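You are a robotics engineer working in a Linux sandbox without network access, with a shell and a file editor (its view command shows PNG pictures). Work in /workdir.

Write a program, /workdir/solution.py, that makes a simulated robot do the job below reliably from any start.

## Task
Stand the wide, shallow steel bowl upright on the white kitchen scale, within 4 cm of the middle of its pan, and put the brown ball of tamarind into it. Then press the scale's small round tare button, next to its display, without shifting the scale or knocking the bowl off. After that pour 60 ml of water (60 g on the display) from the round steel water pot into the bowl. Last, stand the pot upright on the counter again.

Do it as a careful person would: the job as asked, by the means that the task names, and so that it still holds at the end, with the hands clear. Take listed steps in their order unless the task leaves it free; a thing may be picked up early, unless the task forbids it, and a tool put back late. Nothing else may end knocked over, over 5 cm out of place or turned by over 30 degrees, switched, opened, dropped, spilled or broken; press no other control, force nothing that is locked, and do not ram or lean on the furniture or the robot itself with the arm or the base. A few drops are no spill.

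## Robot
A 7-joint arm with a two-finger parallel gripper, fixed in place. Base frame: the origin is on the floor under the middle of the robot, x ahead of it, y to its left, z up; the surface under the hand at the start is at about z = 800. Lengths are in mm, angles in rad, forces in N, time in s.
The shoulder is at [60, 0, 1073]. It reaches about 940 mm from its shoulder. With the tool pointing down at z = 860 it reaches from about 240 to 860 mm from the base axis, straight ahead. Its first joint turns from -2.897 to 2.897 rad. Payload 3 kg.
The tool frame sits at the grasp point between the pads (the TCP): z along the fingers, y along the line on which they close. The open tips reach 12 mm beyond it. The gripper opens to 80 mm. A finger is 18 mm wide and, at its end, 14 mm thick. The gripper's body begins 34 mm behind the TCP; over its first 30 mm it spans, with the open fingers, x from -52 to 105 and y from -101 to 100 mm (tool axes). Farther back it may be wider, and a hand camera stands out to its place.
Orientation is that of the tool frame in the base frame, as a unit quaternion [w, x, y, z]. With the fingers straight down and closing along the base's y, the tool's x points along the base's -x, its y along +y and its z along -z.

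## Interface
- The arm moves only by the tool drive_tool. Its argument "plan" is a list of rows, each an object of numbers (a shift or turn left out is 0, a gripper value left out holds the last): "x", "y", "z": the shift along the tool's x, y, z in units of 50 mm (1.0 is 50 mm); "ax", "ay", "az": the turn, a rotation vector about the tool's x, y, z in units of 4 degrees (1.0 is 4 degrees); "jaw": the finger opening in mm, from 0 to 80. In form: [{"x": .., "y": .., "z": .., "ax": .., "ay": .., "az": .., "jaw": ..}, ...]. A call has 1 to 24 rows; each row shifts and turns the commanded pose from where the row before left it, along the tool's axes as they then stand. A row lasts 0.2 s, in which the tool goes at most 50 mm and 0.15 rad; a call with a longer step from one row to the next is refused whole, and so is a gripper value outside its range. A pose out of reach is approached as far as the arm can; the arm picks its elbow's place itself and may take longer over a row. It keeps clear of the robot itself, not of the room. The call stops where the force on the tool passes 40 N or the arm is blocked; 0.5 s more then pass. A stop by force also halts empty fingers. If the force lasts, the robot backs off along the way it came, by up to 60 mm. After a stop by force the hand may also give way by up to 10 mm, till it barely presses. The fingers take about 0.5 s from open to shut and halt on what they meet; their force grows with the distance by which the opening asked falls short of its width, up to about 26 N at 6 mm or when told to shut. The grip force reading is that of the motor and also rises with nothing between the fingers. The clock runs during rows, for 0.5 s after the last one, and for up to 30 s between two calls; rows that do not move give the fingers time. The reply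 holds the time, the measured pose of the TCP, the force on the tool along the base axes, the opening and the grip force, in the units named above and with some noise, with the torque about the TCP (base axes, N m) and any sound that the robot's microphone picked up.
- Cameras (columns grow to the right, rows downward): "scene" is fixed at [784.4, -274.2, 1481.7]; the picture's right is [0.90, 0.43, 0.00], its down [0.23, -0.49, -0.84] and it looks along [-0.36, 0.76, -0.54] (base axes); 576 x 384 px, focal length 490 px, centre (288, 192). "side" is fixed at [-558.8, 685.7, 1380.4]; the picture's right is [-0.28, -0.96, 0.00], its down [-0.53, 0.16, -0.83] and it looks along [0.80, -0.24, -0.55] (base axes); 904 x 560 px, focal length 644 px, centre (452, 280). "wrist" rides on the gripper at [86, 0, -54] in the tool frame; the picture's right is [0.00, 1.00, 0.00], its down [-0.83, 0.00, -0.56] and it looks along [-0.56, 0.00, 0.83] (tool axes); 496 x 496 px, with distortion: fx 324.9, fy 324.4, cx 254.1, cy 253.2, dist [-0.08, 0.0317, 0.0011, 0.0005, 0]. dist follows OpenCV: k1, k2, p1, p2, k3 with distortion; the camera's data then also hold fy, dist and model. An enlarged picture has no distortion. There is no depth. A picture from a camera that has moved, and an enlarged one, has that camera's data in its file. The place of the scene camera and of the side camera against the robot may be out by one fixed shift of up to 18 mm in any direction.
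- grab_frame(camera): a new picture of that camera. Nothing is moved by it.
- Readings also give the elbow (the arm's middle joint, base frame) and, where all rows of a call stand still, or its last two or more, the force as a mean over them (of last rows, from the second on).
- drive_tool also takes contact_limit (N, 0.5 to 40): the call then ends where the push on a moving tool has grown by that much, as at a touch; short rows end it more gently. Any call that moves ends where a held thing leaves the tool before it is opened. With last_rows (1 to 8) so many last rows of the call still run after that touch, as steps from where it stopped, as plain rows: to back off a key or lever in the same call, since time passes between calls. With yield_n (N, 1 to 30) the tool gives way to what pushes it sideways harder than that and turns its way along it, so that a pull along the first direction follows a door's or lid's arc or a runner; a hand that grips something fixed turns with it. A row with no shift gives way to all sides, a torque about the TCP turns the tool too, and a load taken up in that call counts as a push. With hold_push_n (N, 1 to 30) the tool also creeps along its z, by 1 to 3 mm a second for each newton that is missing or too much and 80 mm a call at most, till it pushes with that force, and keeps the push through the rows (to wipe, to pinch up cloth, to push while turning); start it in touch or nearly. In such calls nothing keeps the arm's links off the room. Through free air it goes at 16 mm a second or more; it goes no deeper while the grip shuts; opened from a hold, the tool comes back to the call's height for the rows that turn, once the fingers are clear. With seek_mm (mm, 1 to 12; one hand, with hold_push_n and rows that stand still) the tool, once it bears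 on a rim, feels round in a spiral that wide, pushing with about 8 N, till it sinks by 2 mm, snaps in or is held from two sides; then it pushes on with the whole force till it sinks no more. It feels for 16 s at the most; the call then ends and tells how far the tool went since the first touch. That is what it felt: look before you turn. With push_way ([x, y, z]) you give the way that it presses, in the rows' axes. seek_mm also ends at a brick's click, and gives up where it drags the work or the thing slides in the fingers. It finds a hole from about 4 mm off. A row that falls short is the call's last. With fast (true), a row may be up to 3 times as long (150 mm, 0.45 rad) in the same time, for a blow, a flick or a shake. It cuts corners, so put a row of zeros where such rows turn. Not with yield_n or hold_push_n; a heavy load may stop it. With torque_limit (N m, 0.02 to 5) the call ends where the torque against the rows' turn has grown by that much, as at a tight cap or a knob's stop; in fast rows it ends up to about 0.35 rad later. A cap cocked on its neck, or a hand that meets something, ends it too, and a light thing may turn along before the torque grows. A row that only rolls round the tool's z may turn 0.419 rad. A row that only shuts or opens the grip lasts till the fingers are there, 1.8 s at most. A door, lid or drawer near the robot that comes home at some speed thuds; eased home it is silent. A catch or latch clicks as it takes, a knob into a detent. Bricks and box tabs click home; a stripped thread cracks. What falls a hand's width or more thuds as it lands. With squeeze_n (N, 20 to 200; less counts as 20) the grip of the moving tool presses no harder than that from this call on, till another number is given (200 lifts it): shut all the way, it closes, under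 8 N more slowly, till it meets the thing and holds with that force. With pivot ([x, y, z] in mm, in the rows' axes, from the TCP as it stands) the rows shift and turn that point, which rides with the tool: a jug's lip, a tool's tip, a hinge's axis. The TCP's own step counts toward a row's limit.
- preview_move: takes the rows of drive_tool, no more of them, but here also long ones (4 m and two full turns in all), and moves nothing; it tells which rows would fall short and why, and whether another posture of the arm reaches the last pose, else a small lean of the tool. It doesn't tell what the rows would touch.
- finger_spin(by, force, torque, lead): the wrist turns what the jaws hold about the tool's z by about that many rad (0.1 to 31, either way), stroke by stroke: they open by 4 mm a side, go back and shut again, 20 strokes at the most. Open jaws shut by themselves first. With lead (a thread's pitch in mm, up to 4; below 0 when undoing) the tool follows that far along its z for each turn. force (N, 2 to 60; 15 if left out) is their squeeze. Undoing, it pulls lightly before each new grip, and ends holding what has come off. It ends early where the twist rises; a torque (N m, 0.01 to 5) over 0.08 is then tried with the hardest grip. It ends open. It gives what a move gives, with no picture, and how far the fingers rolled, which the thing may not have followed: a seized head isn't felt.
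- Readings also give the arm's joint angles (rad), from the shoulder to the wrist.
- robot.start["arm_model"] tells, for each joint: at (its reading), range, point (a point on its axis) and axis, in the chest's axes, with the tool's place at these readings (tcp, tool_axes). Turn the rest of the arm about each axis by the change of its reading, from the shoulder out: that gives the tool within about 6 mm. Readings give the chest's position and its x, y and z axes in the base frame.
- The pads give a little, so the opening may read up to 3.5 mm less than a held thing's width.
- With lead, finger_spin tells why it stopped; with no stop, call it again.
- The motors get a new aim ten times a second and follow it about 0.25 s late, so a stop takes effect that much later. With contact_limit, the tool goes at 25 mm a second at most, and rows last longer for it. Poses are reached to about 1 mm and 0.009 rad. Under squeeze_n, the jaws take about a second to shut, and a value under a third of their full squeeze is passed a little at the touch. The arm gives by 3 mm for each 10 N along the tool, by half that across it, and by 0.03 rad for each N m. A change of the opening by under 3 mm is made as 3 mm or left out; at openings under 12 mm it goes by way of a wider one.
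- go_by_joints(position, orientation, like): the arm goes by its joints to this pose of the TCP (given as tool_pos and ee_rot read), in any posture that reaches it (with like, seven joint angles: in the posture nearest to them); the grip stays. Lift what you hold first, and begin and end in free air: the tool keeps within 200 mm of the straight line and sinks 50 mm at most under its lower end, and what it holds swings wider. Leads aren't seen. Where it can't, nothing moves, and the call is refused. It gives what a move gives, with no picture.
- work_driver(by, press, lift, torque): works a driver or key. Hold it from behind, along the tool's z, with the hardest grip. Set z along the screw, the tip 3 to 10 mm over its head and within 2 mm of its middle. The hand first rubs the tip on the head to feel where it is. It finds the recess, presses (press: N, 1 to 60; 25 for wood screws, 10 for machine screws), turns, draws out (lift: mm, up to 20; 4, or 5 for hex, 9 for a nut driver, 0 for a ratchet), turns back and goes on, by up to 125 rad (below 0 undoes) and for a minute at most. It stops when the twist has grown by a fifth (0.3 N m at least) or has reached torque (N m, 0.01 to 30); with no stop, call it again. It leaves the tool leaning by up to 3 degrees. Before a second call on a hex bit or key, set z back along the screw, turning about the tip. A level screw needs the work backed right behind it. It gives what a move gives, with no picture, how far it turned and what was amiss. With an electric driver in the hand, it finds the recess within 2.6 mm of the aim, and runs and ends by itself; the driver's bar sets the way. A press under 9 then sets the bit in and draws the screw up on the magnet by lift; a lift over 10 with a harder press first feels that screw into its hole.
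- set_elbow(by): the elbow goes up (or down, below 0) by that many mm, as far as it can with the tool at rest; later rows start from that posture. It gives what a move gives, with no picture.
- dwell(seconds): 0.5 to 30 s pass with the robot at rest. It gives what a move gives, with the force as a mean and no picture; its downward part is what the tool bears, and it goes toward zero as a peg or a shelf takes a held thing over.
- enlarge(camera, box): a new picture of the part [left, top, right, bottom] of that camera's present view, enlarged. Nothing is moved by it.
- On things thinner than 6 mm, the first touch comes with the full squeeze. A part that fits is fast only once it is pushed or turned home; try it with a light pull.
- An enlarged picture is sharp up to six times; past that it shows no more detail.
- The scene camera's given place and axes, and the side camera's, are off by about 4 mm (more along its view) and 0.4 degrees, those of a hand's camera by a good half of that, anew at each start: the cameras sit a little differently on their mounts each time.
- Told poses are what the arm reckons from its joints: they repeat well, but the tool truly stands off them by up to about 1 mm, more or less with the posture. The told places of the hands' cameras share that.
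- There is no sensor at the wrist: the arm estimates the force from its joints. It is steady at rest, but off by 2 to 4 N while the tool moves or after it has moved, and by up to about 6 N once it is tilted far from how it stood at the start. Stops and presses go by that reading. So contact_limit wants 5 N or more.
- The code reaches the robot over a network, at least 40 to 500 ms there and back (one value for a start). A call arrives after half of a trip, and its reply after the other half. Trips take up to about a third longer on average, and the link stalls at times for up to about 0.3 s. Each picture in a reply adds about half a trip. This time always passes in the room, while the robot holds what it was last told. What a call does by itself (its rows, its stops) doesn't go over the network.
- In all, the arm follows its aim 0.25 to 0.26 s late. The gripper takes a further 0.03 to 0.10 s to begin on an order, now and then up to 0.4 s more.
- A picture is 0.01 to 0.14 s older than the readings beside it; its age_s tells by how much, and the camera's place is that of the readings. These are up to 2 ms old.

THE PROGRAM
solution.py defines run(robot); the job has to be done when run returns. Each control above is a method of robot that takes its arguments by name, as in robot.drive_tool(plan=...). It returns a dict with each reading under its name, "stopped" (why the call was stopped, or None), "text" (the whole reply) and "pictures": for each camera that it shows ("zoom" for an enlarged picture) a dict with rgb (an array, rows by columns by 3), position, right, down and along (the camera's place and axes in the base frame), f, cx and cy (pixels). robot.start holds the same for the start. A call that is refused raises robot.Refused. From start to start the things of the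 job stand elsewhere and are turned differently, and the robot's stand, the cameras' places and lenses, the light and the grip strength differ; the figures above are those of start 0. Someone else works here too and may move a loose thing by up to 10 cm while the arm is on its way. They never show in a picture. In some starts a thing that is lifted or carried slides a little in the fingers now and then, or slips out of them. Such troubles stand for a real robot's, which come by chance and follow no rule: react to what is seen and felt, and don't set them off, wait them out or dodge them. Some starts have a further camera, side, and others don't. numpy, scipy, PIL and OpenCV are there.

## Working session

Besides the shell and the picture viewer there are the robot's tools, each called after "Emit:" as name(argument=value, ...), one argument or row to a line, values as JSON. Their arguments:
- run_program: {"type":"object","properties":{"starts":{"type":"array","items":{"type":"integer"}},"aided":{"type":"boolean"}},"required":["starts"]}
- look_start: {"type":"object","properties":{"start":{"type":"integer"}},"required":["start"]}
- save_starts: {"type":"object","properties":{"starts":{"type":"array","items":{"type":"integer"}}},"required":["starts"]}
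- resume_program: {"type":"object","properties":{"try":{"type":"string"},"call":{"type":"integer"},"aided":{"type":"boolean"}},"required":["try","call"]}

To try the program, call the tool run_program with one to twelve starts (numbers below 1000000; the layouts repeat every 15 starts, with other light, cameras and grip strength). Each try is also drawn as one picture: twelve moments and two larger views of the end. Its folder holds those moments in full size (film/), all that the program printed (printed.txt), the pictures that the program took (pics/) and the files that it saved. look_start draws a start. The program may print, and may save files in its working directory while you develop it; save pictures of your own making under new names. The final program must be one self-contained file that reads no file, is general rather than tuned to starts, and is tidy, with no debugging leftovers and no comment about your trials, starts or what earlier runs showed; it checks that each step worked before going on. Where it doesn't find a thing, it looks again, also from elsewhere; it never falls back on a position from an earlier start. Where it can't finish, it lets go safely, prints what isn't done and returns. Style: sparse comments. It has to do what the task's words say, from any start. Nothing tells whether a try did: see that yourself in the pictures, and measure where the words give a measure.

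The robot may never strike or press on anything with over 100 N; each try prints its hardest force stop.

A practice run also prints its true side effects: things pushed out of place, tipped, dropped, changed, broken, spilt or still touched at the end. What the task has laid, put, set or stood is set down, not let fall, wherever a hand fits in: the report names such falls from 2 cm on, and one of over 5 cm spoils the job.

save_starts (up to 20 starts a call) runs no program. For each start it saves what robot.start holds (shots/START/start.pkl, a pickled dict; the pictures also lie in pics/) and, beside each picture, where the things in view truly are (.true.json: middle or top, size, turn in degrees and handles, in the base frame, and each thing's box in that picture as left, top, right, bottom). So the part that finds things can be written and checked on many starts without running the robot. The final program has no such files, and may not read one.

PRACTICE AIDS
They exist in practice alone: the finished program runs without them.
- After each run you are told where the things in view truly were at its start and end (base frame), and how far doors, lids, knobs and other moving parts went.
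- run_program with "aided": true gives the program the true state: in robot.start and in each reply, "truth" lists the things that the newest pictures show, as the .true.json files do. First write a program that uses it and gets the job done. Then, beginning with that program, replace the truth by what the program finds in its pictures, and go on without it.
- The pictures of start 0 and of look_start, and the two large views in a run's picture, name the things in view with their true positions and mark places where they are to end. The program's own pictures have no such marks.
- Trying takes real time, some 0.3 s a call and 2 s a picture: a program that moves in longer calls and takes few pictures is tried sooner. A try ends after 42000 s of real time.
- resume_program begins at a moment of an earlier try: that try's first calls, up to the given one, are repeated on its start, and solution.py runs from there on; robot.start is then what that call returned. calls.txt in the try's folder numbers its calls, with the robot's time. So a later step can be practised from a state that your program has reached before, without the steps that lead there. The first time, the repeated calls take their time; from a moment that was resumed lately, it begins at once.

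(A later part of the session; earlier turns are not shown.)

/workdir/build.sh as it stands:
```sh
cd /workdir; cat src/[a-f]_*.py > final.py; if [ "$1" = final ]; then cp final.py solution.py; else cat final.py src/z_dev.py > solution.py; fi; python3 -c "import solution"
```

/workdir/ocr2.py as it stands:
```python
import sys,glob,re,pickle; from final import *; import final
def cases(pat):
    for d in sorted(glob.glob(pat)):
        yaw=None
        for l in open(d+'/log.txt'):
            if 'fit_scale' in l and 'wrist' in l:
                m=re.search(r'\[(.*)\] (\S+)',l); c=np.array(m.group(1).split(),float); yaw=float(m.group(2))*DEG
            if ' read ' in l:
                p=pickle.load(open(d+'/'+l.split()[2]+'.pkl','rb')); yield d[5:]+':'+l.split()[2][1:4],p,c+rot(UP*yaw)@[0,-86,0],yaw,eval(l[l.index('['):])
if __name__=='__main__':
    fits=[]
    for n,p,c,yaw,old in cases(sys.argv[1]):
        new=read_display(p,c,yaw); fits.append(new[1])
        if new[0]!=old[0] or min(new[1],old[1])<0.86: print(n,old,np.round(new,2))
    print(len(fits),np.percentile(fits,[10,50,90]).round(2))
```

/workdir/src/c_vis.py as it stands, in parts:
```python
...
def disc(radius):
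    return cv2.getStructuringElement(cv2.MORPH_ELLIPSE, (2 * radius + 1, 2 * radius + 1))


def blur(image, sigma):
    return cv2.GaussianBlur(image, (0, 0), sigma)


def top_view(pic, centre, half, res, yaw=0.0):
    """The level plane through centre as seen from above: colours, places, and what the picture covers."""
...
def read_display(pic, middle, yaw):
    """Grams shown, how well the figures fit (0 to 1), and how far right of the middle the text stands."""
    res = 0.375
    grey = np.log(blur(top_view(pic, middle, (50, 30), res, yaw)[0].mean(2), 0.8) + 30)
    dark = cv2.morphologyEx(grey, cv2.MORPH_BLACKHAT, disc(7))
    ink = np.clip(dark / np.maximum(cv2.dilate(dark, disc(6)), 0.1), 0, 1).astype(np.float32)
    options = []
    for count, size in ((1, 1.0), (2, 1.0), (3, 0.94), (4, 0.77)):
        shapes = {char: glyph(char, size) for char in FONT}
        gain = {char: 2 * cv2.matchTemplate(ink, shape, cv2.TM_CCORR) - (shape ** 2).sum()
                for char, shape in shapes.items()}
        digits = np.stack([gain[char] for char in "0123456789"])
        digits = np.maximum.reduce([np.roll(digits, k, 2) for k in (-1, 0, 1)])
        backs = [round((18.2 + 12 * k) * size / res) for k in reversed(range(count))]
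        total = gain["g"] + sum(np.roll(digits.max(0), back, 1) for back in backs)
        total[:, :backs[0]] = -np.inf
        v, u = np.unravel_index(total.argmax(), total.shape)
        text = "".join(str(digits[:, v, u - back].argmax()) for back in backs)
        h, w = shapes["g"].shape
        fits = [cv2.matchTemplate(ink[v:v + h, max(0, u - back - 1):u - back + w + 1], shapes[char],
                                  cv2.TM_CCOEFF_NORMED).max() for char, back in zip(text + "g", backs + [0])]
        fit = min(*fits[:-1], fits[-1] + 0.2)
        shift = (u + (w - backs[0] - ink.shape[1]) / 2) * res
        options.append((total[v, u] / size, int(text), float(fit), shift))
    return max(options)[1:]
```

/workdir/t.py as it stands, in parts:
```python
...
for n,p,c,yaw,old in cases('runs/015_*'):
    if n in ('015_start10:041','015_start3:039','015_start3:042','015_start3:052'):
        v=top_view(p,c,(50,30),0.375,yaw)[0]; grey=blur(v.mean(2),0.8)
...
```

View /workdir/v/a.png

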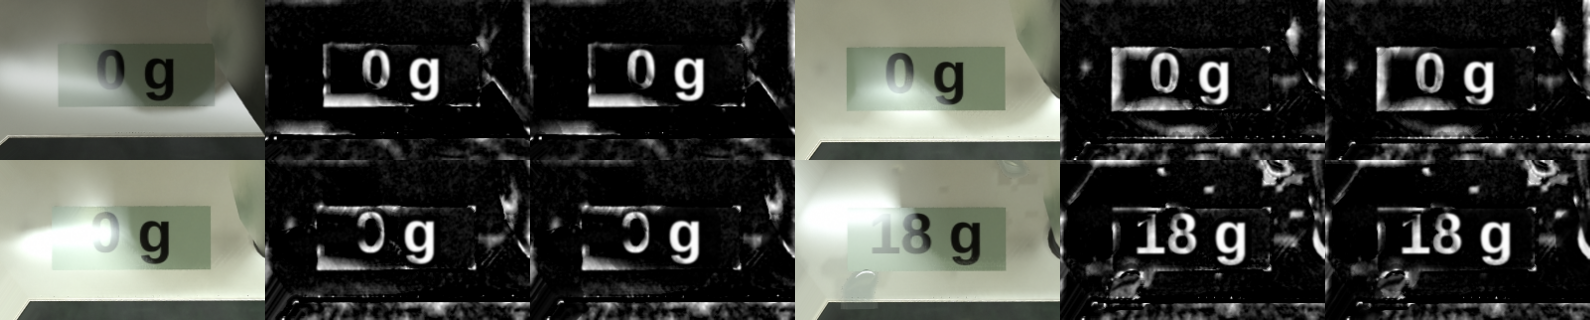

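```bash
cd /workdir && cp src/c_vis.py /tmp/c0.py; for v in "7 5 7" "5 4 7" "4 4 6"; do set -- $v; python3 - <<EOF
s=open('/tmp/c0.py').read()
a=s.index('    grey = np.log(blur(top_view(pic, middle, (50, 30)'); b=s.index('    options = []\n    for count')
s=s[:a]+'''    grey = blur(top_view(pic, middle, (50, 30), res, yaw)[0].mean(2), 0.8)
    dark = cv2.morphologyEx(grey - blur(grey, $1), cv2.MORPH_BLACKHAT, disc($3))
    ink = np.clip(dark / np.maximum(cv2.dilate(dark, disc($2)), 8), 0, 1).astype(np.float32)
'''+s[b:]
open('/workdir/src/c_vis.py','w').write(s)
EOF
sh build.sh; echo "== $v"; python3 ocr2.py 'runs/01[45]_*' | sed 's/015_start//' | awk '{printf "%s %s %s %s %s| ", $1,$2,$5,$6,$7}'; echo; done
```

```text
== 7 5 7
014_start0:032 [0.0, [ 0. 0.85| 014_start0:033 [0.0, [ 0. 0.86| 1:037 [0.0, [0. 0.86 1.88]| 1:038 [0.0, [0. 0.86 1.88]| 1:040 [0.0, [0. 0.85 1.5| 1:042 [0.0, [0. 0.83 1.5| 1:047 [27.0, [27. 0.77 1.5| 1:048 [30.0, [30. 0.86 1.5| 1:050 [29.0, [29. 0.85 1.5| 1:051 [33.0, [33. 0.79 1.5| 1:052 [40.0, [40. 0.84 1.5| 1:053 [40.0, [40. 0.83 1.5| 1:054 [50.0, [50. 0.83 1.5| 1:055 [50.0, [50. 0.83 1.5| 1:056 [57.0, [57. 0.8 1.5]| 1:057 [57.0, [57. 0.8 1.5]| 1:058 [61.0, [61. 0.82 1.5| 1:059 [61.0, [61. 0.82 1.5| 1:062 [61.0, [61. 0.8 -0.38]| 1:063 [61.0, [61. 0.8 -0.38]| 10:027 [179.0, [179. 0.8 0.19]| 10:028 [179.0, [179. 0.8 0.19]| 10:041 [0.0, [0. 0.81 1.12]| 10:042 [7.0, [ 7. -0.33| 10:044 [0.0, [0. 0.81 1.12]| 10:045 [7.0, [ 7. -0.32| 10:047 [0.0, [0. 0.83 0.75]| 10:052 [0.0, [0. 0.85 1.5| 10:053 [0.0, [0. 0.84 1.5| 10:054 [14.0, [14. 0.75 1.5| 10:055 [35.0, [35. 0.75 1.5| 10:056 [29.0, [29. 0.83 1.5| 10:057 [27.0, [27. 0.81 1.5| 10:058 [29.0, [29. 0.83 1.5| 10:059 [28.0, [28. 0.82 1.5| 10:060 [33.0, [33. 0.81 1.12]| 10:061 [34.0, [34. 0.82 1.12]| 10:064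 [51.0, [51. 0.79 1.5| 10:065 [51.0, [51. 0.79 1.5| 10:066 [56.0, [56. 0.78 1.5| 10:067 [55.0, [55. 0.81 1.5| 10:068 [59.0, [59. 0.76 1.88]| 10:069 [58.0, [58. 0.75 1.5| 10:070 [67.0, [67. 0.8 1.5]| 10:071 [67.0, [67. 0.8 1.5]| 10:074 [67.0, [67. 0.82 0.38]| 10:075 [67.0, [67. 0.83 0.| 2:035 [180.0, [180. 0.86 -0.56]| 2:036 [180.0, [180. 0.85 -0.56]| 2:041 [0.0, [ 0. 0.84| 2:042 [0.0, [ 0. 0.85| 2:052 [0.0, [ 0. 0.85| 2:053 [0.0, [ 0. 0.84| 2:054 [0.0, [ 0. 0.84| 2:056 [0.0, [ 0. 0.85| 2:057 [0.0, [ 0. 0.85| 2:060 [22.0, [22. 0.78 -1.5| 2:061 [20.0, [20. 0.81 -1.5| 2:062 [12.0, [12. 0.76 -1.5| 2:063 [7.0, [ 7. 0.81| 2:064 [0.0, [ 0. 0.83| 3:039 [0.0, [ 0. 0.78| 3:040 [0.0, [ 0. 0.78| 3:041 [0.0, [ 0. 0.82| 3:042 [3.0, [ 3. 0.69| 3:043 [3.0, [ 3. 0.45| 3:044 [0.0, [ 0. 0.84| 3:045 [0.0, [ 0. 0.72| 3:046 [0.0, [ 9. 0.54| 3:047 [0.0, [ 0. 0.84| 3:048 [0.0, [ 0. 0.85| 3:050 [0.0, [ 0. 0.86| 3:052 [18.0, [18. 0.84 -0.75]| 3:053 [7.0, [ 7. 0.8| 3:055 [2.0, [ 2. 0.82| 3:056 [0.0, [ 0. 0.82| 114 [0.78   | 
== 5 4 7
014_start0:026 [180.0, [180. 0.78 -0.19]| 014_start0:027 [180.0, [180. 0.75 -0.19]| 014_start0:032 [0.0, [ 0. 0.84| 014_start0:033 [0.0, [ 0. 0.85| 014_start0:042 [0.0, [0. 0.85 0.| 1:023 [180.0, [180. 0.82 -0.56]| 1:024 [180.0, [180. 0.84 -0.56]| 1:029 [0.0, [ 0. 0.86| 1:030 [0.0, [ 0. 0.85| 1:037 [0.0, [0. 0.83 1.88]| 1:038 [0.0, [0. 0.83 1.88]| 1:039 [0.0, [0. 0.85 1.5| 1:040 [0.0, [0. 0.82 1.5| 1:041 [0.0, [0. 0.85 1.5| 1:042 [0.0, [0. 0.8 1.5]| 1:043 [0.0, [0. 0.85 1.5| 1:044 [5.0, [5. 0.84 1.12]| 1:045 [28.0, [28. 0.79 1.5| 1:046 [26.0, [26. 0.81 1.5| 1:047 [27.0, [27. 0.72 1.5| 1:048 [30.0, [30. 0.84 1.5| 1:049 [28.0, [28. 0.8 1.5]| 1:050 [29.0, [29. 0.79 1.5| 1:051 [33.0, [33. 0.76 1.5| 1:052 [40.0, [40. 0.83 1.5| 1:053 [40.0, [40. 0.82 1.5| 1:054 [50.0, [50.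 0.79 1.5| 1:055 [50.0, [50. 0.79 1.5| 1:056 [57.0, [57. 0.73 1.5| 1:057 [57.0, [57. 0.74 1.5| 1:058 [61.0, [61. 0.75 1.5| 1:059 [61.0, [61. 0.76 1.5| 1:062 [61.0, [61. 0.75 -0.38]| 1:063 [61.0, [61. 0.76 -0.38]| 10:027 [179.0, [179. 0.7 0.19]| 10:028 [179.0, [179. 0.7 0.19]| 10:041 [0.0, [0. 0.83 1.12]| 10:042 [7.0, [ 7. -0.28| 10:044 [0.0, [0. 0.83 1.12]| 10:045 [7.0, [ 7. -0.28| 10:047 [0.0, [0. 0.85 0.75]| 10:048 [0.0, [0. 0.85 1.12]| 10:052 [0.0, [0. 0.86 1.5| 10:053 [0.0, [0. 0.84 1.5| 10:054 [14.0, [14. 0.69 1.5| 10:055 [35.0, [35. 0.76 1.5| 10:056 [29.0, [29. 0.78 1.5| 10:057 [27.0, [27. 0.77 1.5| 10:058 [29.0, [29. 0.79 1.5| 10:059 [28.0, [28. 0.8 1.5]| 10:060 [33.0, [33. 0.82 1.12]| 10:061 [34.0, [34. 0.85 1.12]| 10:062 [44.0, [44. 0.83 1.5| 10:064 [51.0, [51. 0.79 1.5| 10:065 [51.0, [51. 0.78 1.5| 10:066 [56.0, [56. 0.79 1.5| 10:067 [55.0, [55. 0.82 1.5| 10:068 [59.0, [59. 0.77 1.88]| 10:069 [58.0, [58. 0.76 1.88]| 10:070 [67.0, [67. 0.78 1.5| 10:071 [67.0, [67. 0.77 1.5| 10:074 [67.0, [67. 0.77 0.38]| 10:075 [67.0, [67. 0.77 0.38]| 2:035 [180.0, [180. 0.78 -0.56]| 2:036 [180.0, [180. 0.78 -0.56]| 2:041 [0.0, [ 0. 0.83| 2:042 [0.0, [ 0. 0.83| 2:049 [0.0, [ 0. 0.84| 2:050 [0.0, [ 0. 0.83| 2:051 [0.0, [ 0. 0.84| 2:052 [0.0, [ 0. 0.82| 2:053 [0.0, [ 0. 0.82| 2:054 [0.0, [ 0. 0.81| 2:055 [0.0, [ 0. 0.84| 2:056 [0.0, [ 0. 0.82| 2:057 [0.0, [ 0. 0.82| 2:058 [0.0, [ 0. 0.85| 2:059 [20.0, [20. 0.81 -1.88]| 2:060 [22.0, [22. 0.7 -1.5]| 2:061 [20.0, [20. 0.74 -1.5| 2:062 [12.0, [12. 0.66 -1.5| 2:063 [7.0, [ 7. 0.82| 2:064 [0.0, [ 0. 0.81| 3:025 [180.0, [180. 0.76 -0.19]| 3:026 [180.0, [180. 0.76 -0.19]| 3:031 [0.0, [0. 0.84 0.| 3:032 [0.0, [0. 0.84 0.| 3:039 [0.0, [ 0. 0.8| 3:040 [0.0, [ 0. 0.8| 3:041 [0.0, [ 0. 0.82| 3:042 [3.0, [ 3. 0.72| 3:043 [3.0, [ 3. 0.46| 3:044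 [0.0, [ 0. 0.81| 3:045 [0.0, [ 0. 0.74| 3:046 [0.0, [ 9. 0.59| 3:047 [0.0, [ 0. 0.8| 3:051 [18.0, [18. 0.8 0.38]| 3:052 [18.0, [18. 0.82 -0.75]| 3:053 [7.0, [ 7. 0.83| 3:055 [2.0, [ 2. 0.79| 3:056 [0.0, [ 0. 0.84| 114 [0.73   | 
== 4 4 6
014_start0:026 [180.0, [180. 0.77 -0.19]| 014_start0:027 [180.0, [180. 0.76 -0.19]| 014_start0:032 [0.0, [ 0. 0.86| 1:023 [180.0, [180. 0.8 -0.56]| 1:024 [180.0, [180. 0.81 -0.56]| 1:040 [0.0, [0. 0.85 1.5| 1:042 [0.0, [0. 0.83 1.5| 1:045 [28.0, [28. 0.82 1.5| 1:046 [26.0, [26. 0.83 1.5| 1:047 [27.0, [27. 0.77 1.5| 1:049 [28.0, [28. 0.83 1.5| 1:050 [29.0, [29. 0.81 1.5| 1:051 [33.0, [33. 0.82 1.5| 1:052 [40.0, [40. 0.86 1.5| 1:053 [40.0, [40. 0.86 1.5| 1:054 [50.0, [50. 0.84 1.5| 1:055 [50.0, [50. 0.84 1.5| 1:056 [57.0, [57. 0.74 1.5| 1:057 [57.0, [57. 0.73 1.5| 1:058 [61.0, [61. 0.79 1.5| 1:059 [61.0, [61. 0.8 1.5]| 1:062 [61.0, [61. 0.77 -0.38]| 1:063 [61.0, [61. 0.79 -0.38]| 10:027 [179.0, [179. 0.73 0.19]| 10:028 [179.0, [179. 0.73 0.19]| 10:041 [0.0, [0. 0.87 1.12]| 10:042 [7.0, [ 7. -0.22| 10:044 [0.0, [0. 0.88 1.12]| 10:045 [7.0, [ 7. -0.23| 10:047 [0.0, [0. 0.88 0.75]| 10:054 [14.0, [14. 0.75 1.5| 10:055 [35.0, [35. 0.82 1.5| 10:056 [29.0, [29. 0.82 1.5| 10:057 [27.0, [27. 0.77 1.5| 10:058 [29.0, [29. 0.83 1.5| 10:059 [28.0, [28. 0.83 1.5| 10:060 [33.0, [33. 0.85 1.12]| 10:061 [34.0, [34. 0.82 1.12]| 10:062 [44.0, [44. 0.83 1.5| 10:064 [51.0, [51. 0.82 1.5| 10:065 [51.0, [51. 0.82 1.5| 10:068 [59.0, [59. 0.84 1.88]| 10:069 [58.0, [58. 0.83 1.88]| 10:070 [67.0, [67. 0.79 1.5| 10:071 [67.0, [67. 0.78 1.5| 10:074 [67.0, [67. 0.77 0.38]| 10:075 [67.0, [67. 0.77 0.38]| 2:035 [180.0, [180. 0.8 -0.56]| 2:036 [180.0, [180. 0.8 -0.56]| 2:041 [0.0, [ 0. 0.85| 2:042 [0.0, [ 0. 0.85| 2:052 [0.0, [ 0. 0.85| 2:053 [0.0, [ 0. 0.85| 2:054 [0.0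, [ 0. 0.84| 2:056 [0.0, [ 0. 0.86| 2:057 [0.0, [ 0. 0.85| 2:059 [20.0, [20. 0.84 -1.5| 2:060 [22.0, [22. 0.72 -1.5| 2:061 [20.0, [20. 0.77 -1.5| 2:062 [12.0, [12. 0.69 -1.5| 2:063 [7.0, [ 7. 0.85| 2:064 [0.0, [ 0. 0.84| 3:025 [180.0, [180. 0.79 -0.19]| 3:026 [180.0, [180. 0.79 -0.19]| 3:039 [0.0, [ 0. 0.85| 3:040 [0.0, [ 0. 0.85| 3:041 [0.0, [ 0. 0.84| 3:042 [3.0, [ 3. 0.77| 3:043 [3.0, [ 3. 0.48| 3:044 [0.0, [ 0. 0.82| 3:045 [0.0, [ 0. 0.78| 3:046 [0.0, [ 9. 0.6| 3:047 [0.0, [ 0. 0.82| 3:051 [18.0, [18. 0.79 0.38]| 3:052 [18.0, [18. 0.81 -0.75]| 3:053 [7.0, [ 7. 0.85| 3:055 [2.0, [ 2. 0.83| 3:056 [0.0, [ 0. 0.85| 114 [0.76   | 
```

```bash
cd /workdir && cat build.sh && cat src/a_head.py | cut -c1-200 && cat src/b_geom.py && cat src/c_vis.py
```

```text
cd /workdir; cat src/[a-f]_*.py > final.py; if [ "$1" = final ]; then cp final.py solution.py; else cat final.py src/z_dev.py > solution.py; fi; python3 -c "import solution"
"""Stand the bowl on the scale, put the tamarind in, tare, pour 60 g of water, put the pot back.

Lengths are in mm, in the base frame unless named otherwise.
"""
import cv2
import numpy as np
from scipy.spatial.transform import Rotation

UP = np.array([0.0, 0.0, 1.0])
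DEG = np.pi / 180
COUNTER = 800.0
SHOULDER = np.array([60.0, 0.0, 0.0])

SCALE_SIZE = (170.0, 220.0, 18.0)
PAN, DISPLAY, BUTTON = (0.0, 18.0), (0.0, -86.0), (55.0, -86.0)
BOWL_RIM, BOWL_WALL, BOWL_HEIGHT = 61.0, 54.0, 57.0
POT_RIM, POT_HEIGHT = 39.0, 107.0
POT_PROFILE = np.array([(29, 0), (49, 24), (53, 48), (44.5, 70), (29.5, 86), (POT_RIM, POT_HEIGHT)])
WATER = 60
RIMS = {"bowl": (BOWL_RIM - 1, BOWL_HEIGHT), "pot": (POT_RIM, POT_HEIGHT)}
BULK = {"bowl": (BOWL_RIM, BOWL_HEIGHT), "pot": (POT_PROFILE[:, 0].max(), POT_HEIGHT), "tamarind": (25.0, 30.0)}

CLEAR_HEIGHT = COUNTER + 150
HAND = np.array([(x, y, z) for x, wide in ((-52, 101), (0, 101), (50, 101), (105, 40))
                 for y in np.linspace(-wide, wide, 5) for z in (-34, -64)])
OPEN_FINGERS = np.array([(x, side * y, z) for x in (-9, 9) for side in (1, -1) for y, z in ((50, 12), (61, -20))])

# The display's figures, as bitmaps of 16 by 27 cells of 0.75 mm.
FONT = {
    "0": "03801ff03ff03ef87c7c783c783c783c783c783c783c783c783c783c783c783c3c783ff81ff00fe00100",
    "1": "000007c01fc03fc07bc073c003c003c003c003c003c003c003c003c003c003c003c07ffc7ffe7ffe0000",
    "2": "07c01ff03ff87efc783c783c003c007c007800f801f007e00fc01f803e003c007c007ffcfffcfffc0000",
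    "3": "07c01ff03ff87efc783c783c003c007c00f807f007e007f8007c003c103ef83c783c7ffc3ff81ff00000",
    "4": "007001f801f803f807f807f80e781e781c783c7878787078f078fffefffefffe00f80078007800780000",
    "5": "3ff87ffc7ffc7c007800780078007be07ff87ff87cfc703c003e003e003ef83c787c7ffc3ff81ff00100",
    "6": "03c00ff01ff83efc3c3c7800780078007ff07ff87ffc783c783c783c783c783c3c3c3ffc1ff80ff00000",
    "7": "00007ffc7ffc7ffc003c0078007800f001e001e003c003c0078007800f800f000f000f000f001f000000",
    "8": "07c01ff03ff87c7c783c783c783c787c3ff81ff01ff07c7c783c783cf83ef83e783c7c7c3ff81ff00180",
    "9": "07801fe03ff87ef8787c783cf83c783c783c787c7ffc3ffc1fbc003c003c103c78787ff83ff01fe00300",
    "g": "000000000000000000001f9e3fde7ffe783e783ef83ef81ef01ef01ef83e783e783e7efe3ffe1f9e001e003e783c7efc3ff81ff00000",
}


class Failed(Exception):
    pass


# Geometry

def unit(v):
    return np.asarray(v, float) / np.linalg.norm(v)


def heading(angle):
    return np.array([np.cos(angle), np.sin(angle), 0.0])


def bearing(v):
    return np.arctan2(v[1], v[0])


def flat(v):
    return np.array([v[0], v[1], 0.0])


def apart(a, b):
    return np.hypot(a[0] - b[0], a[1] - b[1])


def at_height(p, z):
    return np.array([p[0], p[1], z])


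def rot(vector):
    return cv2.Rodrigues(np.asarray(vector, float))[0]


def rotvec(matrix):
    return Rotation.from_matrix(matrix).as_rotvec()


def tool_axes(z, y):
    z = unit(z)
    y = unit(y - z * (y @ z))
    return np.column_stack([np.cross(y, z), y, z])


def leaning(toward, angle):
    """The downward direction, swung by an angle toward a level direction."""
    return toward * np.sin(angle) - UP * np.cos(angle)


# Vision

def project(pic, points):
    rays = np.asarray(points, float) - pic["position"]
    depth = np.maximum(rays @ pic["along"], 1e-3)
    x, y = np.clip(rays @ pic["right"] / depth, -2, 2), np.clip(rays @ pic["down"] / depth, -2, 2)
    if pic.get("dist") is not None:
        k1, k2, p1, p2, k3 = pic["dist"]
        r2 = x * x + y * y
        gain = 1 + r2 * (k1 + r2 * (k2 + r2 * k3))
        x, y = (x * gain + 2 * p1 * x * y + p2 * (r2 + 2 * x * x),
                y * gain + p1 * (r2 + 2 * y * y) + 2 * p2 * x * y)
    return np.stack([pic["cx"] + pic["f"] * x, pic["cy"] + pic.get("fy", pic["f"]) * y], -1)


def disc(radius):
    return cv2.getStructuringElement(cv2.MORPH_ELLIPSE, (2 * radius + 1, 2 * radius + 1))


def blur(image, sigma):
    return cv2.GaussianBlur(image, (0, 0), sigma)


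def top_view(pic, centre, half, res, yaw=0.0):
    """The level plane through centre as seen from above: colours, places, and what the picture covers."""
    nx, ny = (int(h / res) for h in np.broadcast_to(half, 2))
    x, y = np.meshgrid(np.arange(-nx, nx + 1) * res, np.arange(ny, -ny - 1, -1) * res)
    places = centre + x[..., None] * heading(yaw) + y[..., None] * heading(yaw + np.pi / 2)
    uv = (project(pic, places) - 0.5).astype(np.float32)
    rgb = pic["rgb"].astype(np.float32)
    pixels = res * pic["f"] / np.linalg.norm(centre - pic["position"])
    if pixels > 1.5:
        rgb = blur(rgb, 0.4 * pixels)
    view = cv2.remap(rgb, uv[..., 0], uv[..., 1], cv2.INTER_LINEAR, borderMode=cv2.BORDER_REPLICATE)
    inside = (uv > 1).all(-1) & (uv < np.array(rgb.shape[1::-1]) - 2).all(-1)
    return view, places, inside


def slopes(view, inside):
    """Brightness gradient as complex numbers, softly capped at length one."""
    grey = np.log(blur(view.mean(2), 0.7) + 25)
    slope = (cv2.Sobel(grey, -1, 1, 0) - 1j * cv2.Sobel(grey, -1, 0, 1)) / 8
    return inside * slope / np.hypot(np.abs(slope), 0.05)


def correlate(field, kernel):
    def part(a, b):
        return cv2.filter2D(a.astype(np.float32), -1, b.astype(np.float32), borderType=cv2.BORDER_CONSTANT)
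    return part(field.real, kernel.real) + part(field.imag, kernel.imag)


def offsets(half, res):
    steps = np.arange(-int(half / res), int(half / res) + 1) * res
    return steps - 1j * steps[:, None]


def rim_map(pic, centre, half, res, radius):
    """How well a level circle fits at each place around centre."""
    view, places, inside = top_view(pic, centre, half, res)
    grid = offsets(radius + 3 * res, res)
    ring = np.exp(-0.5 * ((np.abs(grid) - radius) / (0.7 * res)) ** 2)
    return correlate(slopes(view, inside) ** 2, ring * np.exp(2j * np.angle(grid)) / ring.sum()), places


def scale_outline():
    """Edge points of the scale in its own plane, with arrows to their bright side: (body, controls)."""
    def rounded(centre, width, length, radius):
        turn = np.exp(1j * np.linspace(0, 2 * np.pi, 8 * int(radius), endpoint=False))
        corner = np.sign(turn.real) * (width / 2 - radius) + 1j * np.sign(turn.imag) * (length / 2 - radius)
        xs, ys = np.arange(radius - width / 2, width / 2 - radius), np.arange(radius - length / 2, length / 2 - radius)
        parts = [(corner + radius * turn, turn)]
        for side in (1, -1):
            parts += [(xs + side * 0.5j * length, side * 1j + 0 * xs), (side * width / 2 + 1j * ys, side + 0j * ys)]
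        points, normals = map(np.concatenate, zip(*parts))
        return points + complex(*centre), normals

    points, normals = rounded((0, 0), *SCALE_SIZE[:2], 20)
    controls = zip(rounded(DISPLAY, 60, 24, 1), rounded(BUTTON, 17, 17, 8.5))
    return (points, -normals), tuple(np.concatenate(c) for c in controls)


def scale_maps(pic, centre, half, res, yaws):
    """How well the scale's outline and its controls fit at each place and yaw."""
    view, places, inside = top_view(pic, centre, half, res)
    field = slopes(view, inside)
    eye = pic["position"] - centre
    drop = complex(*eye[:2]) * 15 / (eye[2] + 15)
    reach = int((150 + abs(drop)) / res)
    maps = []
    for yaw in yaws:
        kernel = np.zeros((2 * reach + 1, 2 * reach + 1), complex)
        for (points, normals), weight, sides in zip(scale_outline(), (0.7, 0.3), (True, False)):
            points, normals = points * np.exp(1j * yaw), normals * np.exp(1j * yaw)
            if sides:
                # the side walls that face the camera are as white as the top
                facing = ((complex(*eye[:2]) - points) * normals.conj()).real < 0
                points = points + facing * (drop - points * 15 / (eye[2] + 15))
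            rows, cols = (np.rint(reach + v / res).astype(int) for v in (-points.imag, points.real))
            np.add.at(kernel, (rows, cols), normals * weight / len(points))
        maps.append(correlate(field, kernel))
    return np.array(maps), places


def peak(scores, places):
    """The best score and its place, between the cells where need be."""
    row, col = np.unravel_index(scores[1:-1, 1:-1].argmax(), np.subtract(scores.shape, 2))
    patch = scores[row:row + 3, col:col + 3]
    weights = np.maximum(patch - 0.7 * patch.max(), 0) + 1e-9
    return float(patch[1, 1]), np.tensordot(weights / weights.sum(), places[row:row + 3, col:col + 3])


def fit_rim(pic, guess, radius, slack):
    """Score and centre of the rim that lies within slack of the guess."""
    scores, places = rim_map(pic, guess, slack + radius + 10, 1.5, radius)
    return peak(np.where(np.linalg.norm(places - guess, axis=2) < slack, scores, 0), places)


def fit_scale(pic, guess, slack, yaws):
    """Score, top centre and yaw of the scale that lies within slack of the guess."""
    centre = guess
    for res, reach, turns in ((5.0, slack, None), (2.0, 10, np.arange(-5, 6) * DEG)):
        if turns is not None:
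            ends = (0, np.pi) if np.ptp(yaws) > np.pi else (0,)
            yaws = np.concatenate([yaw + end + turns for end in ends])
        maps, places = scale_maps(pic, centre, reach + 160, res, yaws)
        maps *= np.linalg.norm(places - centre, axis=2) < reach
        best = maps.max((1, 2)).argmax()
        (score, centre), yaw = peak(maps[best], places), yaws[best]
    return score, centre, yaw


def redness(view):
    return (view[..., 0] - view[..., 1]) / (view.sum(2) + 30)


def find_lumps(pic, centre, half, res):
    """Red-brown lumps of the tamarind's size that lie free: (score, centre, outline), best first."""
    view, places, inside = top_view(pic, centre, half, res)
    view = blur(view, 1.5 / res)
    red = redness(view)
    dark = inside & (view.mean(2) <= np.percentile(view.mean(2)[inside], 40)) if inside.any() else ~inside
    red -= np.median(red[dark])
    mask = cv2.morphologyEx(((red > 0.055) & inside).astype(np.uint8), cv2.MORPH_OPEN, disc(int(4 / res)))
    lumps = []
    for contour in cv2.findContours(mask, cv2.RETR_EXTERNAL, cv2.CHAIN_APPROX_NONE)[0]:
        hull = cv2.convexHull(contour)
        area = cv2.contourArea(hull) * res ** 2
        if not 700 < area < 3600 or max(cv2.minAreaRect(hull)[1]) * res > 85:
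            continue
        body = cv2.fillConvexPoly(np.zeros_like(mask), hull, 1)
        around = cv2.dilate(body, disc(int(16 / res))) > cv2.dilate(body, disc(int(6 / res)))
        contrast = red[body > 0].mean() - np.percentile(red[around], 85)
        if contrast > 0.03 and inside[around].mean() > 0.8:
            middle = places[body > 0].mean(0)
            outline = places[hull[:, 0, 1], hull[:, 0, 0]] - middle
            lumps.append((min(contrast, 0.1) * np.exp(-np.log(area / 1600) ** 2), middle, outline))
    return sorted(lumps, key=lambda lump: -lump[0])


def glyph(char, size):
    bits = np.unpackbits(np.frombuffer(bytes.fromhex(FONT[char].ljust(108, "0")), np.uint8))
    return blur(cv2.resize(bits.reshape(27, 16).astype(np.float32), None, fx=2 * size, fy=2 * size), 0.8)


def read_display(pic, middle, yaw):
    """Grams shown, how well the figures fit (0 to 1), and how far right of the middle the text stands."""
    res = 0.375
    grey = blur(top_view(pic, middle, (50, 30), res, yaw)[0].mean(2), 0.8)
    dark = cv2.morphologyEx(grey - blur(grey, 4), cv2.MORPH_BLACKHAT, disc(6))
    ink = np.clip(dark / np.maximum(cv2.dilate(dark, disc(4)), 8), 0, 1).astype(np.float32)
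    options = []
    for count, size in ((1, 1.0), (2, 1.0), (3, 0.94), (4, 0.77)):
        shapes = {char: glyph(char, size) for char in FONT}
        gain = {char: 2 * cv2.matchTemplate(ink, shape, cv2.TM_CCORR) - (shape ** 2).sum()
                for char, shape in shapes.items()}
        digits = np.stack([gain[char] for char in "0123456789"])
        digits = np.maximum.reduce([np.roll(digits, k, 2) for k in (-1, 0, 1)])
        backs = [round((18.2 + 12 * k) * size / res) for k in reversed(range(count))]
        total = gain["g"] + sum(np.roll(digits.max(0), back, 1) for back in backs)
        total[:, :backs[0]] = -np.inf
        v, u = np.unravel_index(total.argmax(), total.shape)
        text = "".join(str(digits[:, v, u - back].argmax()) for back in backs)
        h, w = shapes["g"].shape
        fits = [cv2.matchTemplate(ink[v:v + h, max(0, u - back - 1):u - back + w + 1], shapes[char],
                                  cv2.TM_CCOEFF_NORMED).max() for char, back in zip(text + "g", backs + [0])]
        fit = min(*fits[:-1], fits[-1] + 0.2)
        shift = (u + (w - backs[0] - ink.shape[1]) / 2) * res
        options.append((total[v, u] / size, int(text), float(fit), shift))
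    return max(options)[1:]
```

```bash
cd /workdir && cat src/d_arm.py src/e_eyes.py
```

```text
# Motion. A pose is a pair: the place of the TCP and the tool's axes as columns.

def line(start, end, step=40.0, turn=0.13):
    (p0, r0), (p1, r1) = start, end
    swivel = rotvec(r0.T @ r1)
    count = int(np.ceil(max(1, np.linalg.norm(p1 - p0) / step, np.linalg.norm(swivel) / turn)))
    return [(p0 + (p1 - p0) * t, r0 @ rot(swivel * t)) for t in np.arange(1, count + 1) / count]


def arc(start, end, laps=0, pace=1.0, ease=False):
    """Poses on the way round the shoulder; laps makes the tool turn the long way round."""
    (p0, r0), (p1, r1) = start, end
    q = Rotation.from_matrix(r1 @ r0.T).as_quat()
    yaw = (2 * np.arctan2(q[2], q[3]) + np.pi) % (2 * np.pi) - np.pi + 2 * np.pi * laps
    swivel = rotvec(r0.T @ rot(-yaw * UP) @ r1)
    a, b = (np.array([bearing(p - SHOULDER), apart(p, SHOULDER), p[2]]) for p in (p0, p1))
    length = np.linalg.norm((b - a) * [max(a[1], b[1]), 1, 1])
    rows = max(length / 40, (abs(yaw) + np.linalg.norm(swivel)) / 0.13) / pace
    count = int(np.ceil(max(1, rows * (np.pi / 2 if ease else 1))))
    times = np.arange(1, count + 1) / count
    poses = []
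    for t in (1 - np.cos(np.pi * times)) / 2 if ease else times:
        angle, radius, z = a + (b - a) * t
        poses.append((SHOULDER + heading(angle) * radius + UP * z, rot(yaw * t * UP) @ r0 @ rot(swivel * t)))
    return poses


def raised(pose, by):
    return pose[0] + UP * by, pose[1]


def drawn_back(pose, by):
    return pose[0] - pose[1][:, 2] * by, pose[1]


class Chain:
    """The arm's joints, for trying a move out before it is made."""

    def __init__(self, start):
        model = start["arm_model"]
        origin, axes = np.array(start["chest position"]), np.array(start["chest axes"]).T
        self.zero, self.limits = np.array(model["at"]), np.array(model["range"])
        self.points = np.array(model["point"]) @ axes.T + origin
        self.axes = [unit(axes @ axis) for axis in model["axis"]]
        self.tool = axes @ model["tcp"] + origin, axes @ np.array(model["tool_axes"]).T

    def solve(self, joints, pose):
        for _ in range(30):
            turn, shift, points, axes = np.eye(3), np.zeros(3), [], []
            for axis, point, angle in zip(self.axes, self.points, joints - self.zero):
                points.append(turn @ point + shift)
                axes.append(turn @ axis)
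                turn = turn @ rot(axis * angle)
                shift = points[-1] - turn @ point
            tcp = turn @ self.tool[0] + shift
            error = np.r_[(pose[0] - tcp) / 300, cv2.Rodrigues(pose[1] @ (turn @ self.tool[1]).T)[0].ravel()]
            if np.linalg.norm(error) < 2e-3:
                return joints
            jacobian = np.vstack([np.cross(axes, tcp - np.array(points)).T / 300, np.transpose(axes)])
            change = jacobian.T @ np.linalg.solve(jacobian @ jacobian.T + 1e-3 * np.eye(6), error)
            joints = np.clip(joints + change * min(1, 0.4 / np.abs(change).max()), *self.limits.T)
        return None

    def follow(self, joints, poses):
        """The least slack (rad) to a joint's limit or to a stretched elbow, and the last posture."""
        slack = np.inf
        for pose in poses:
            joints = self.solve(joints, pose)
            if joints is None:
                return -1.0, None
            slack = min(slack, *(joints - self.limits[:, 0]), *(self.limits[:, 1] - joints), joints[3] - 0.47)
        return slack, joints


class Arm:
    def __init__(self, robot):
        self.robot, self.chain = robot, Chain(robot.start)
        self.note(robot.start)

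    def note(self, reply):
        self.pose = np.array(reply["tool_pos"], float), Rotation.from_quat(np.roll(reply["ee_rot"], -1)).as_matrix()
        self.joints = np.array(reply["joint angles"])
        self.gap, self.squeeze, self.stopped = reply["finger_gap"], reply["finger_force"], reply["stopped"]

    def drive(self, poses, origin=None, jaw=None, **options):
        """Runs through the poses, one to a row. False if something stopped the arm."""
        for first in range(0, len(poses), 24):
            p, r = self.pose if origin is None else ([origin] + poses)[first]
            rows = []
            for p1, r1 in poses[first:first + 24]:
                steps = np.r_[r.T @ (p1 - p) / 50, rotvec(r.T @ r1) / (4 * DEG)]
                rows.append(dict(zip(("x", "y", "z", "ax", "ay", "az"), steps.tolist())))
                p, r = p1, r1
            if jaw is not None:
                rows[0]["jaw"] = float(jaw)
            self.note(self.robot.drive_tool(plan=rows, **options))
            if self.stopped:
                return False
        return True

    def move(self, pose, step=30.0, **options):
        return self.drive(line(self.pose, pose, step), **options)

    def rise(self, z, step=30.0):
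        return self.pose[0][2] > z - 3 or self.move((at_height(self.pose[0], z), self.pose[1]), step)

    def grip(self, *openings):
        self.note(self.robot.drive_tool(plan=[{"jaw": float(np.clip(opening, 0, 80))} for opening in openings]))

    def is_at(self, pose):
        return (np.linalg.norm(self.pose[0] - pose[0]) < 8
                and np.linalg.norm(rotvec(self.pose[1].T @ pose[1])) < 0.06)

    def route(self, poses):
        """The slack on the best way through the poses, and the laps on the way to the first of them."""
        best = -1.0, 0
        for laps in (0, 1, -1):
            path = arc(self.pose, poses[0], laps, pace=2.5)
            for start, end in zip(poses, poses[1:]):
                path += arc(start, end, pace=2.5)
            best = max(best, (self.chain.follow(self.joints, path)[0], laps), key=lambda way: way[0])
            if best[0] > 0.1:
                break
        return best

    def travel(self, pose, jaw=None):
        """Takes the empty hand to a pose, by a way above the things on the counter."""
        if apart(self.pose[0], pose[0]) > 30:
            self.rise(CLEAR_HEIGHT)
        above = raised(pose, max(0, min(CLEAR_HEIGHT, self.pose[0][2]) - pose[0][2]))
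        slack, laps = self.route([above])
        if slack > 0:
            path = arc(self.pose, above, laps)
            if above[0][2] > pose[0][2] + 1:
                path += line(above, pose)
            if not self.drive(path, jaw=jaw):
                raise Failed(f"the arm was stopped on its way ({self.stopped})")
        if not self.is_at(pose):
            self.rise(CLEAR_HEIGHT + 100)
            above = raised(pose, max(0, CLEAR_HEIGHT + 100 - pose[0][2]))
            orientation = np.roll(Rotation.from_matrix(pose[1]).as_quat(), 1)
            self.note(self.robot.go_by_joints(position=above[0].tolist(), orientation=orientation.tolist()))
            if not (self.move(pose, jaw=jaw) and self.is_at(pose)):
                raise Failed("the arm does not get where it has to")


class Eyes:
    def __init__(self, robot, arm):
        self.robot, self.arm = robot, arm
        self.first, self.first_pose = robot.start["pictures"], arm.pose
        self.fixed = [camera for camera in ("scene", "side") if camera in self.first]
        self.shifts = {}

    def corrected(self, camera, pic):
        return {**pic, "position": np.array(pic["position"]) + self.shifts.get(camera, 0)}

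    def grab(self, camera="wrist"):
        return self.corrected(camera, self.robot.grab_frame(camera=camera)["pictures"][camera])

    def enlarge(self, camera, centre, half):
        pic = self.corrected(camera, self.first[camera])
        if camera == "wrist":
            (p0, r0), (p1, r1) = self.first_pose, self.arm.pose
            pic.update({axis: r1 @ r0.T @ pic[axis] for axis in ("right", "down", "along")},
                       position=p1 + r1 @ r0.T @ (pic["position"] - p0))
        middle, size = project(pic, centre), pic["rgb"].shape[1::-1]
        if (middle < 10).any() or (middle > np.subtract(size, 10)).any():
            return None
        pixels = half * pic["f"] / ((centre - pic["position"]) @ pic["along"])
        box = np.clip([middle - pixels, middle + pixels], 0, size).ravel()
        return self.corrected(camera, self.robot.enlarge(camera=camera, box=[int(v) for v in box])["pictures"]["zoom"])

    def calibrate(self, scale, yaw):
        """Shifts the fixed cameras so that they agree with the wrist camera on where the scale is."""
        for camera in self.fixed:
            if camera not in self.shifts:
                score, seen, _ = fit_scale(self.grab(camera), scale, 55, [yaw])
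                if score > 0.45:
                    self.shifts[camera] = scale - seen

    def grams(self, display, yaw):
        """What the display shows, or None where no camera can read it."""
        for camera in ["wrist", *self.shifts]:
            pic = self.enlarge(camera, display, 60)
            if pic is not None:
                grams, fit, shift = read_display(pic, display, yaw)
                # text that stands off to the right has its first figure hidden
                if fit > 0.75 and shift < 4.5:
                    return grams
        return None


def doubt(pic, place):
    """How far off a place may be as a picture shows it."""
    if pic.get("dist") is not None:
        return 8.0
    return 22 / unit(pic["position"] - place)[2]


def within_reach(places):
    return np.abs(np.hypot(*np.moveaxis(places - SHOULDER, -1, 0)[:2]) - 570) < 350


def likely_places(name, pics, count=3):
    """Places on the counter where the pictures together suggest the thing, best first."""
    middle, half = at_height(SHOULDER + [300, 0, 0], COUNTER), (640, 930)
    if name == "tamarind":
        lumps = [(score / doubt(pic, place), place) for pic in pics
                 for score, place, _ in find_lumps(pic, middle + UP * 15, half, 2.5) if within_reach(place)]
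        found = []
        for _, place in sorted(lumps, key=lambda lump: -lump[0]):
            if all(apart(place, other) > 70 for other in found):
                found.append(at_height(place, COUNTER))
        return found[:count]
    total = 0
    for pic in pics:
        if name == "scale":
            res = 6.0
            maps, places = scale_maps(pic, middle + UP * SCALE_SIZE[2], half, res, np.arange(0, 360, 8) * DEG)
            scores = maps.max(0)
        else:
            res = 2.5
            scores, places = rim_map(pic, middle + UP * RIMS[name][1], half, res, RIMS[name][0])
        slack = min(doubt(pic, middle), 45)
        scores = np.maximum(scores - 0.35, 0) * (2 if slack < 10 else 1)
        total = total + cv2.dilate(scores, disc(int(slack / res))) + 0.1 * scores
    total *= within_reach(places)
    found = []
    while len(found) < count and total.max() > 0.1:
        found.append(at_height(places.reshape(-1, 3)[total.argmax()], COUNTER))
        total *= np.hypot(*np.moveaxis(places - found[-1], -1, 0)[:2]) > 70
    return found
```

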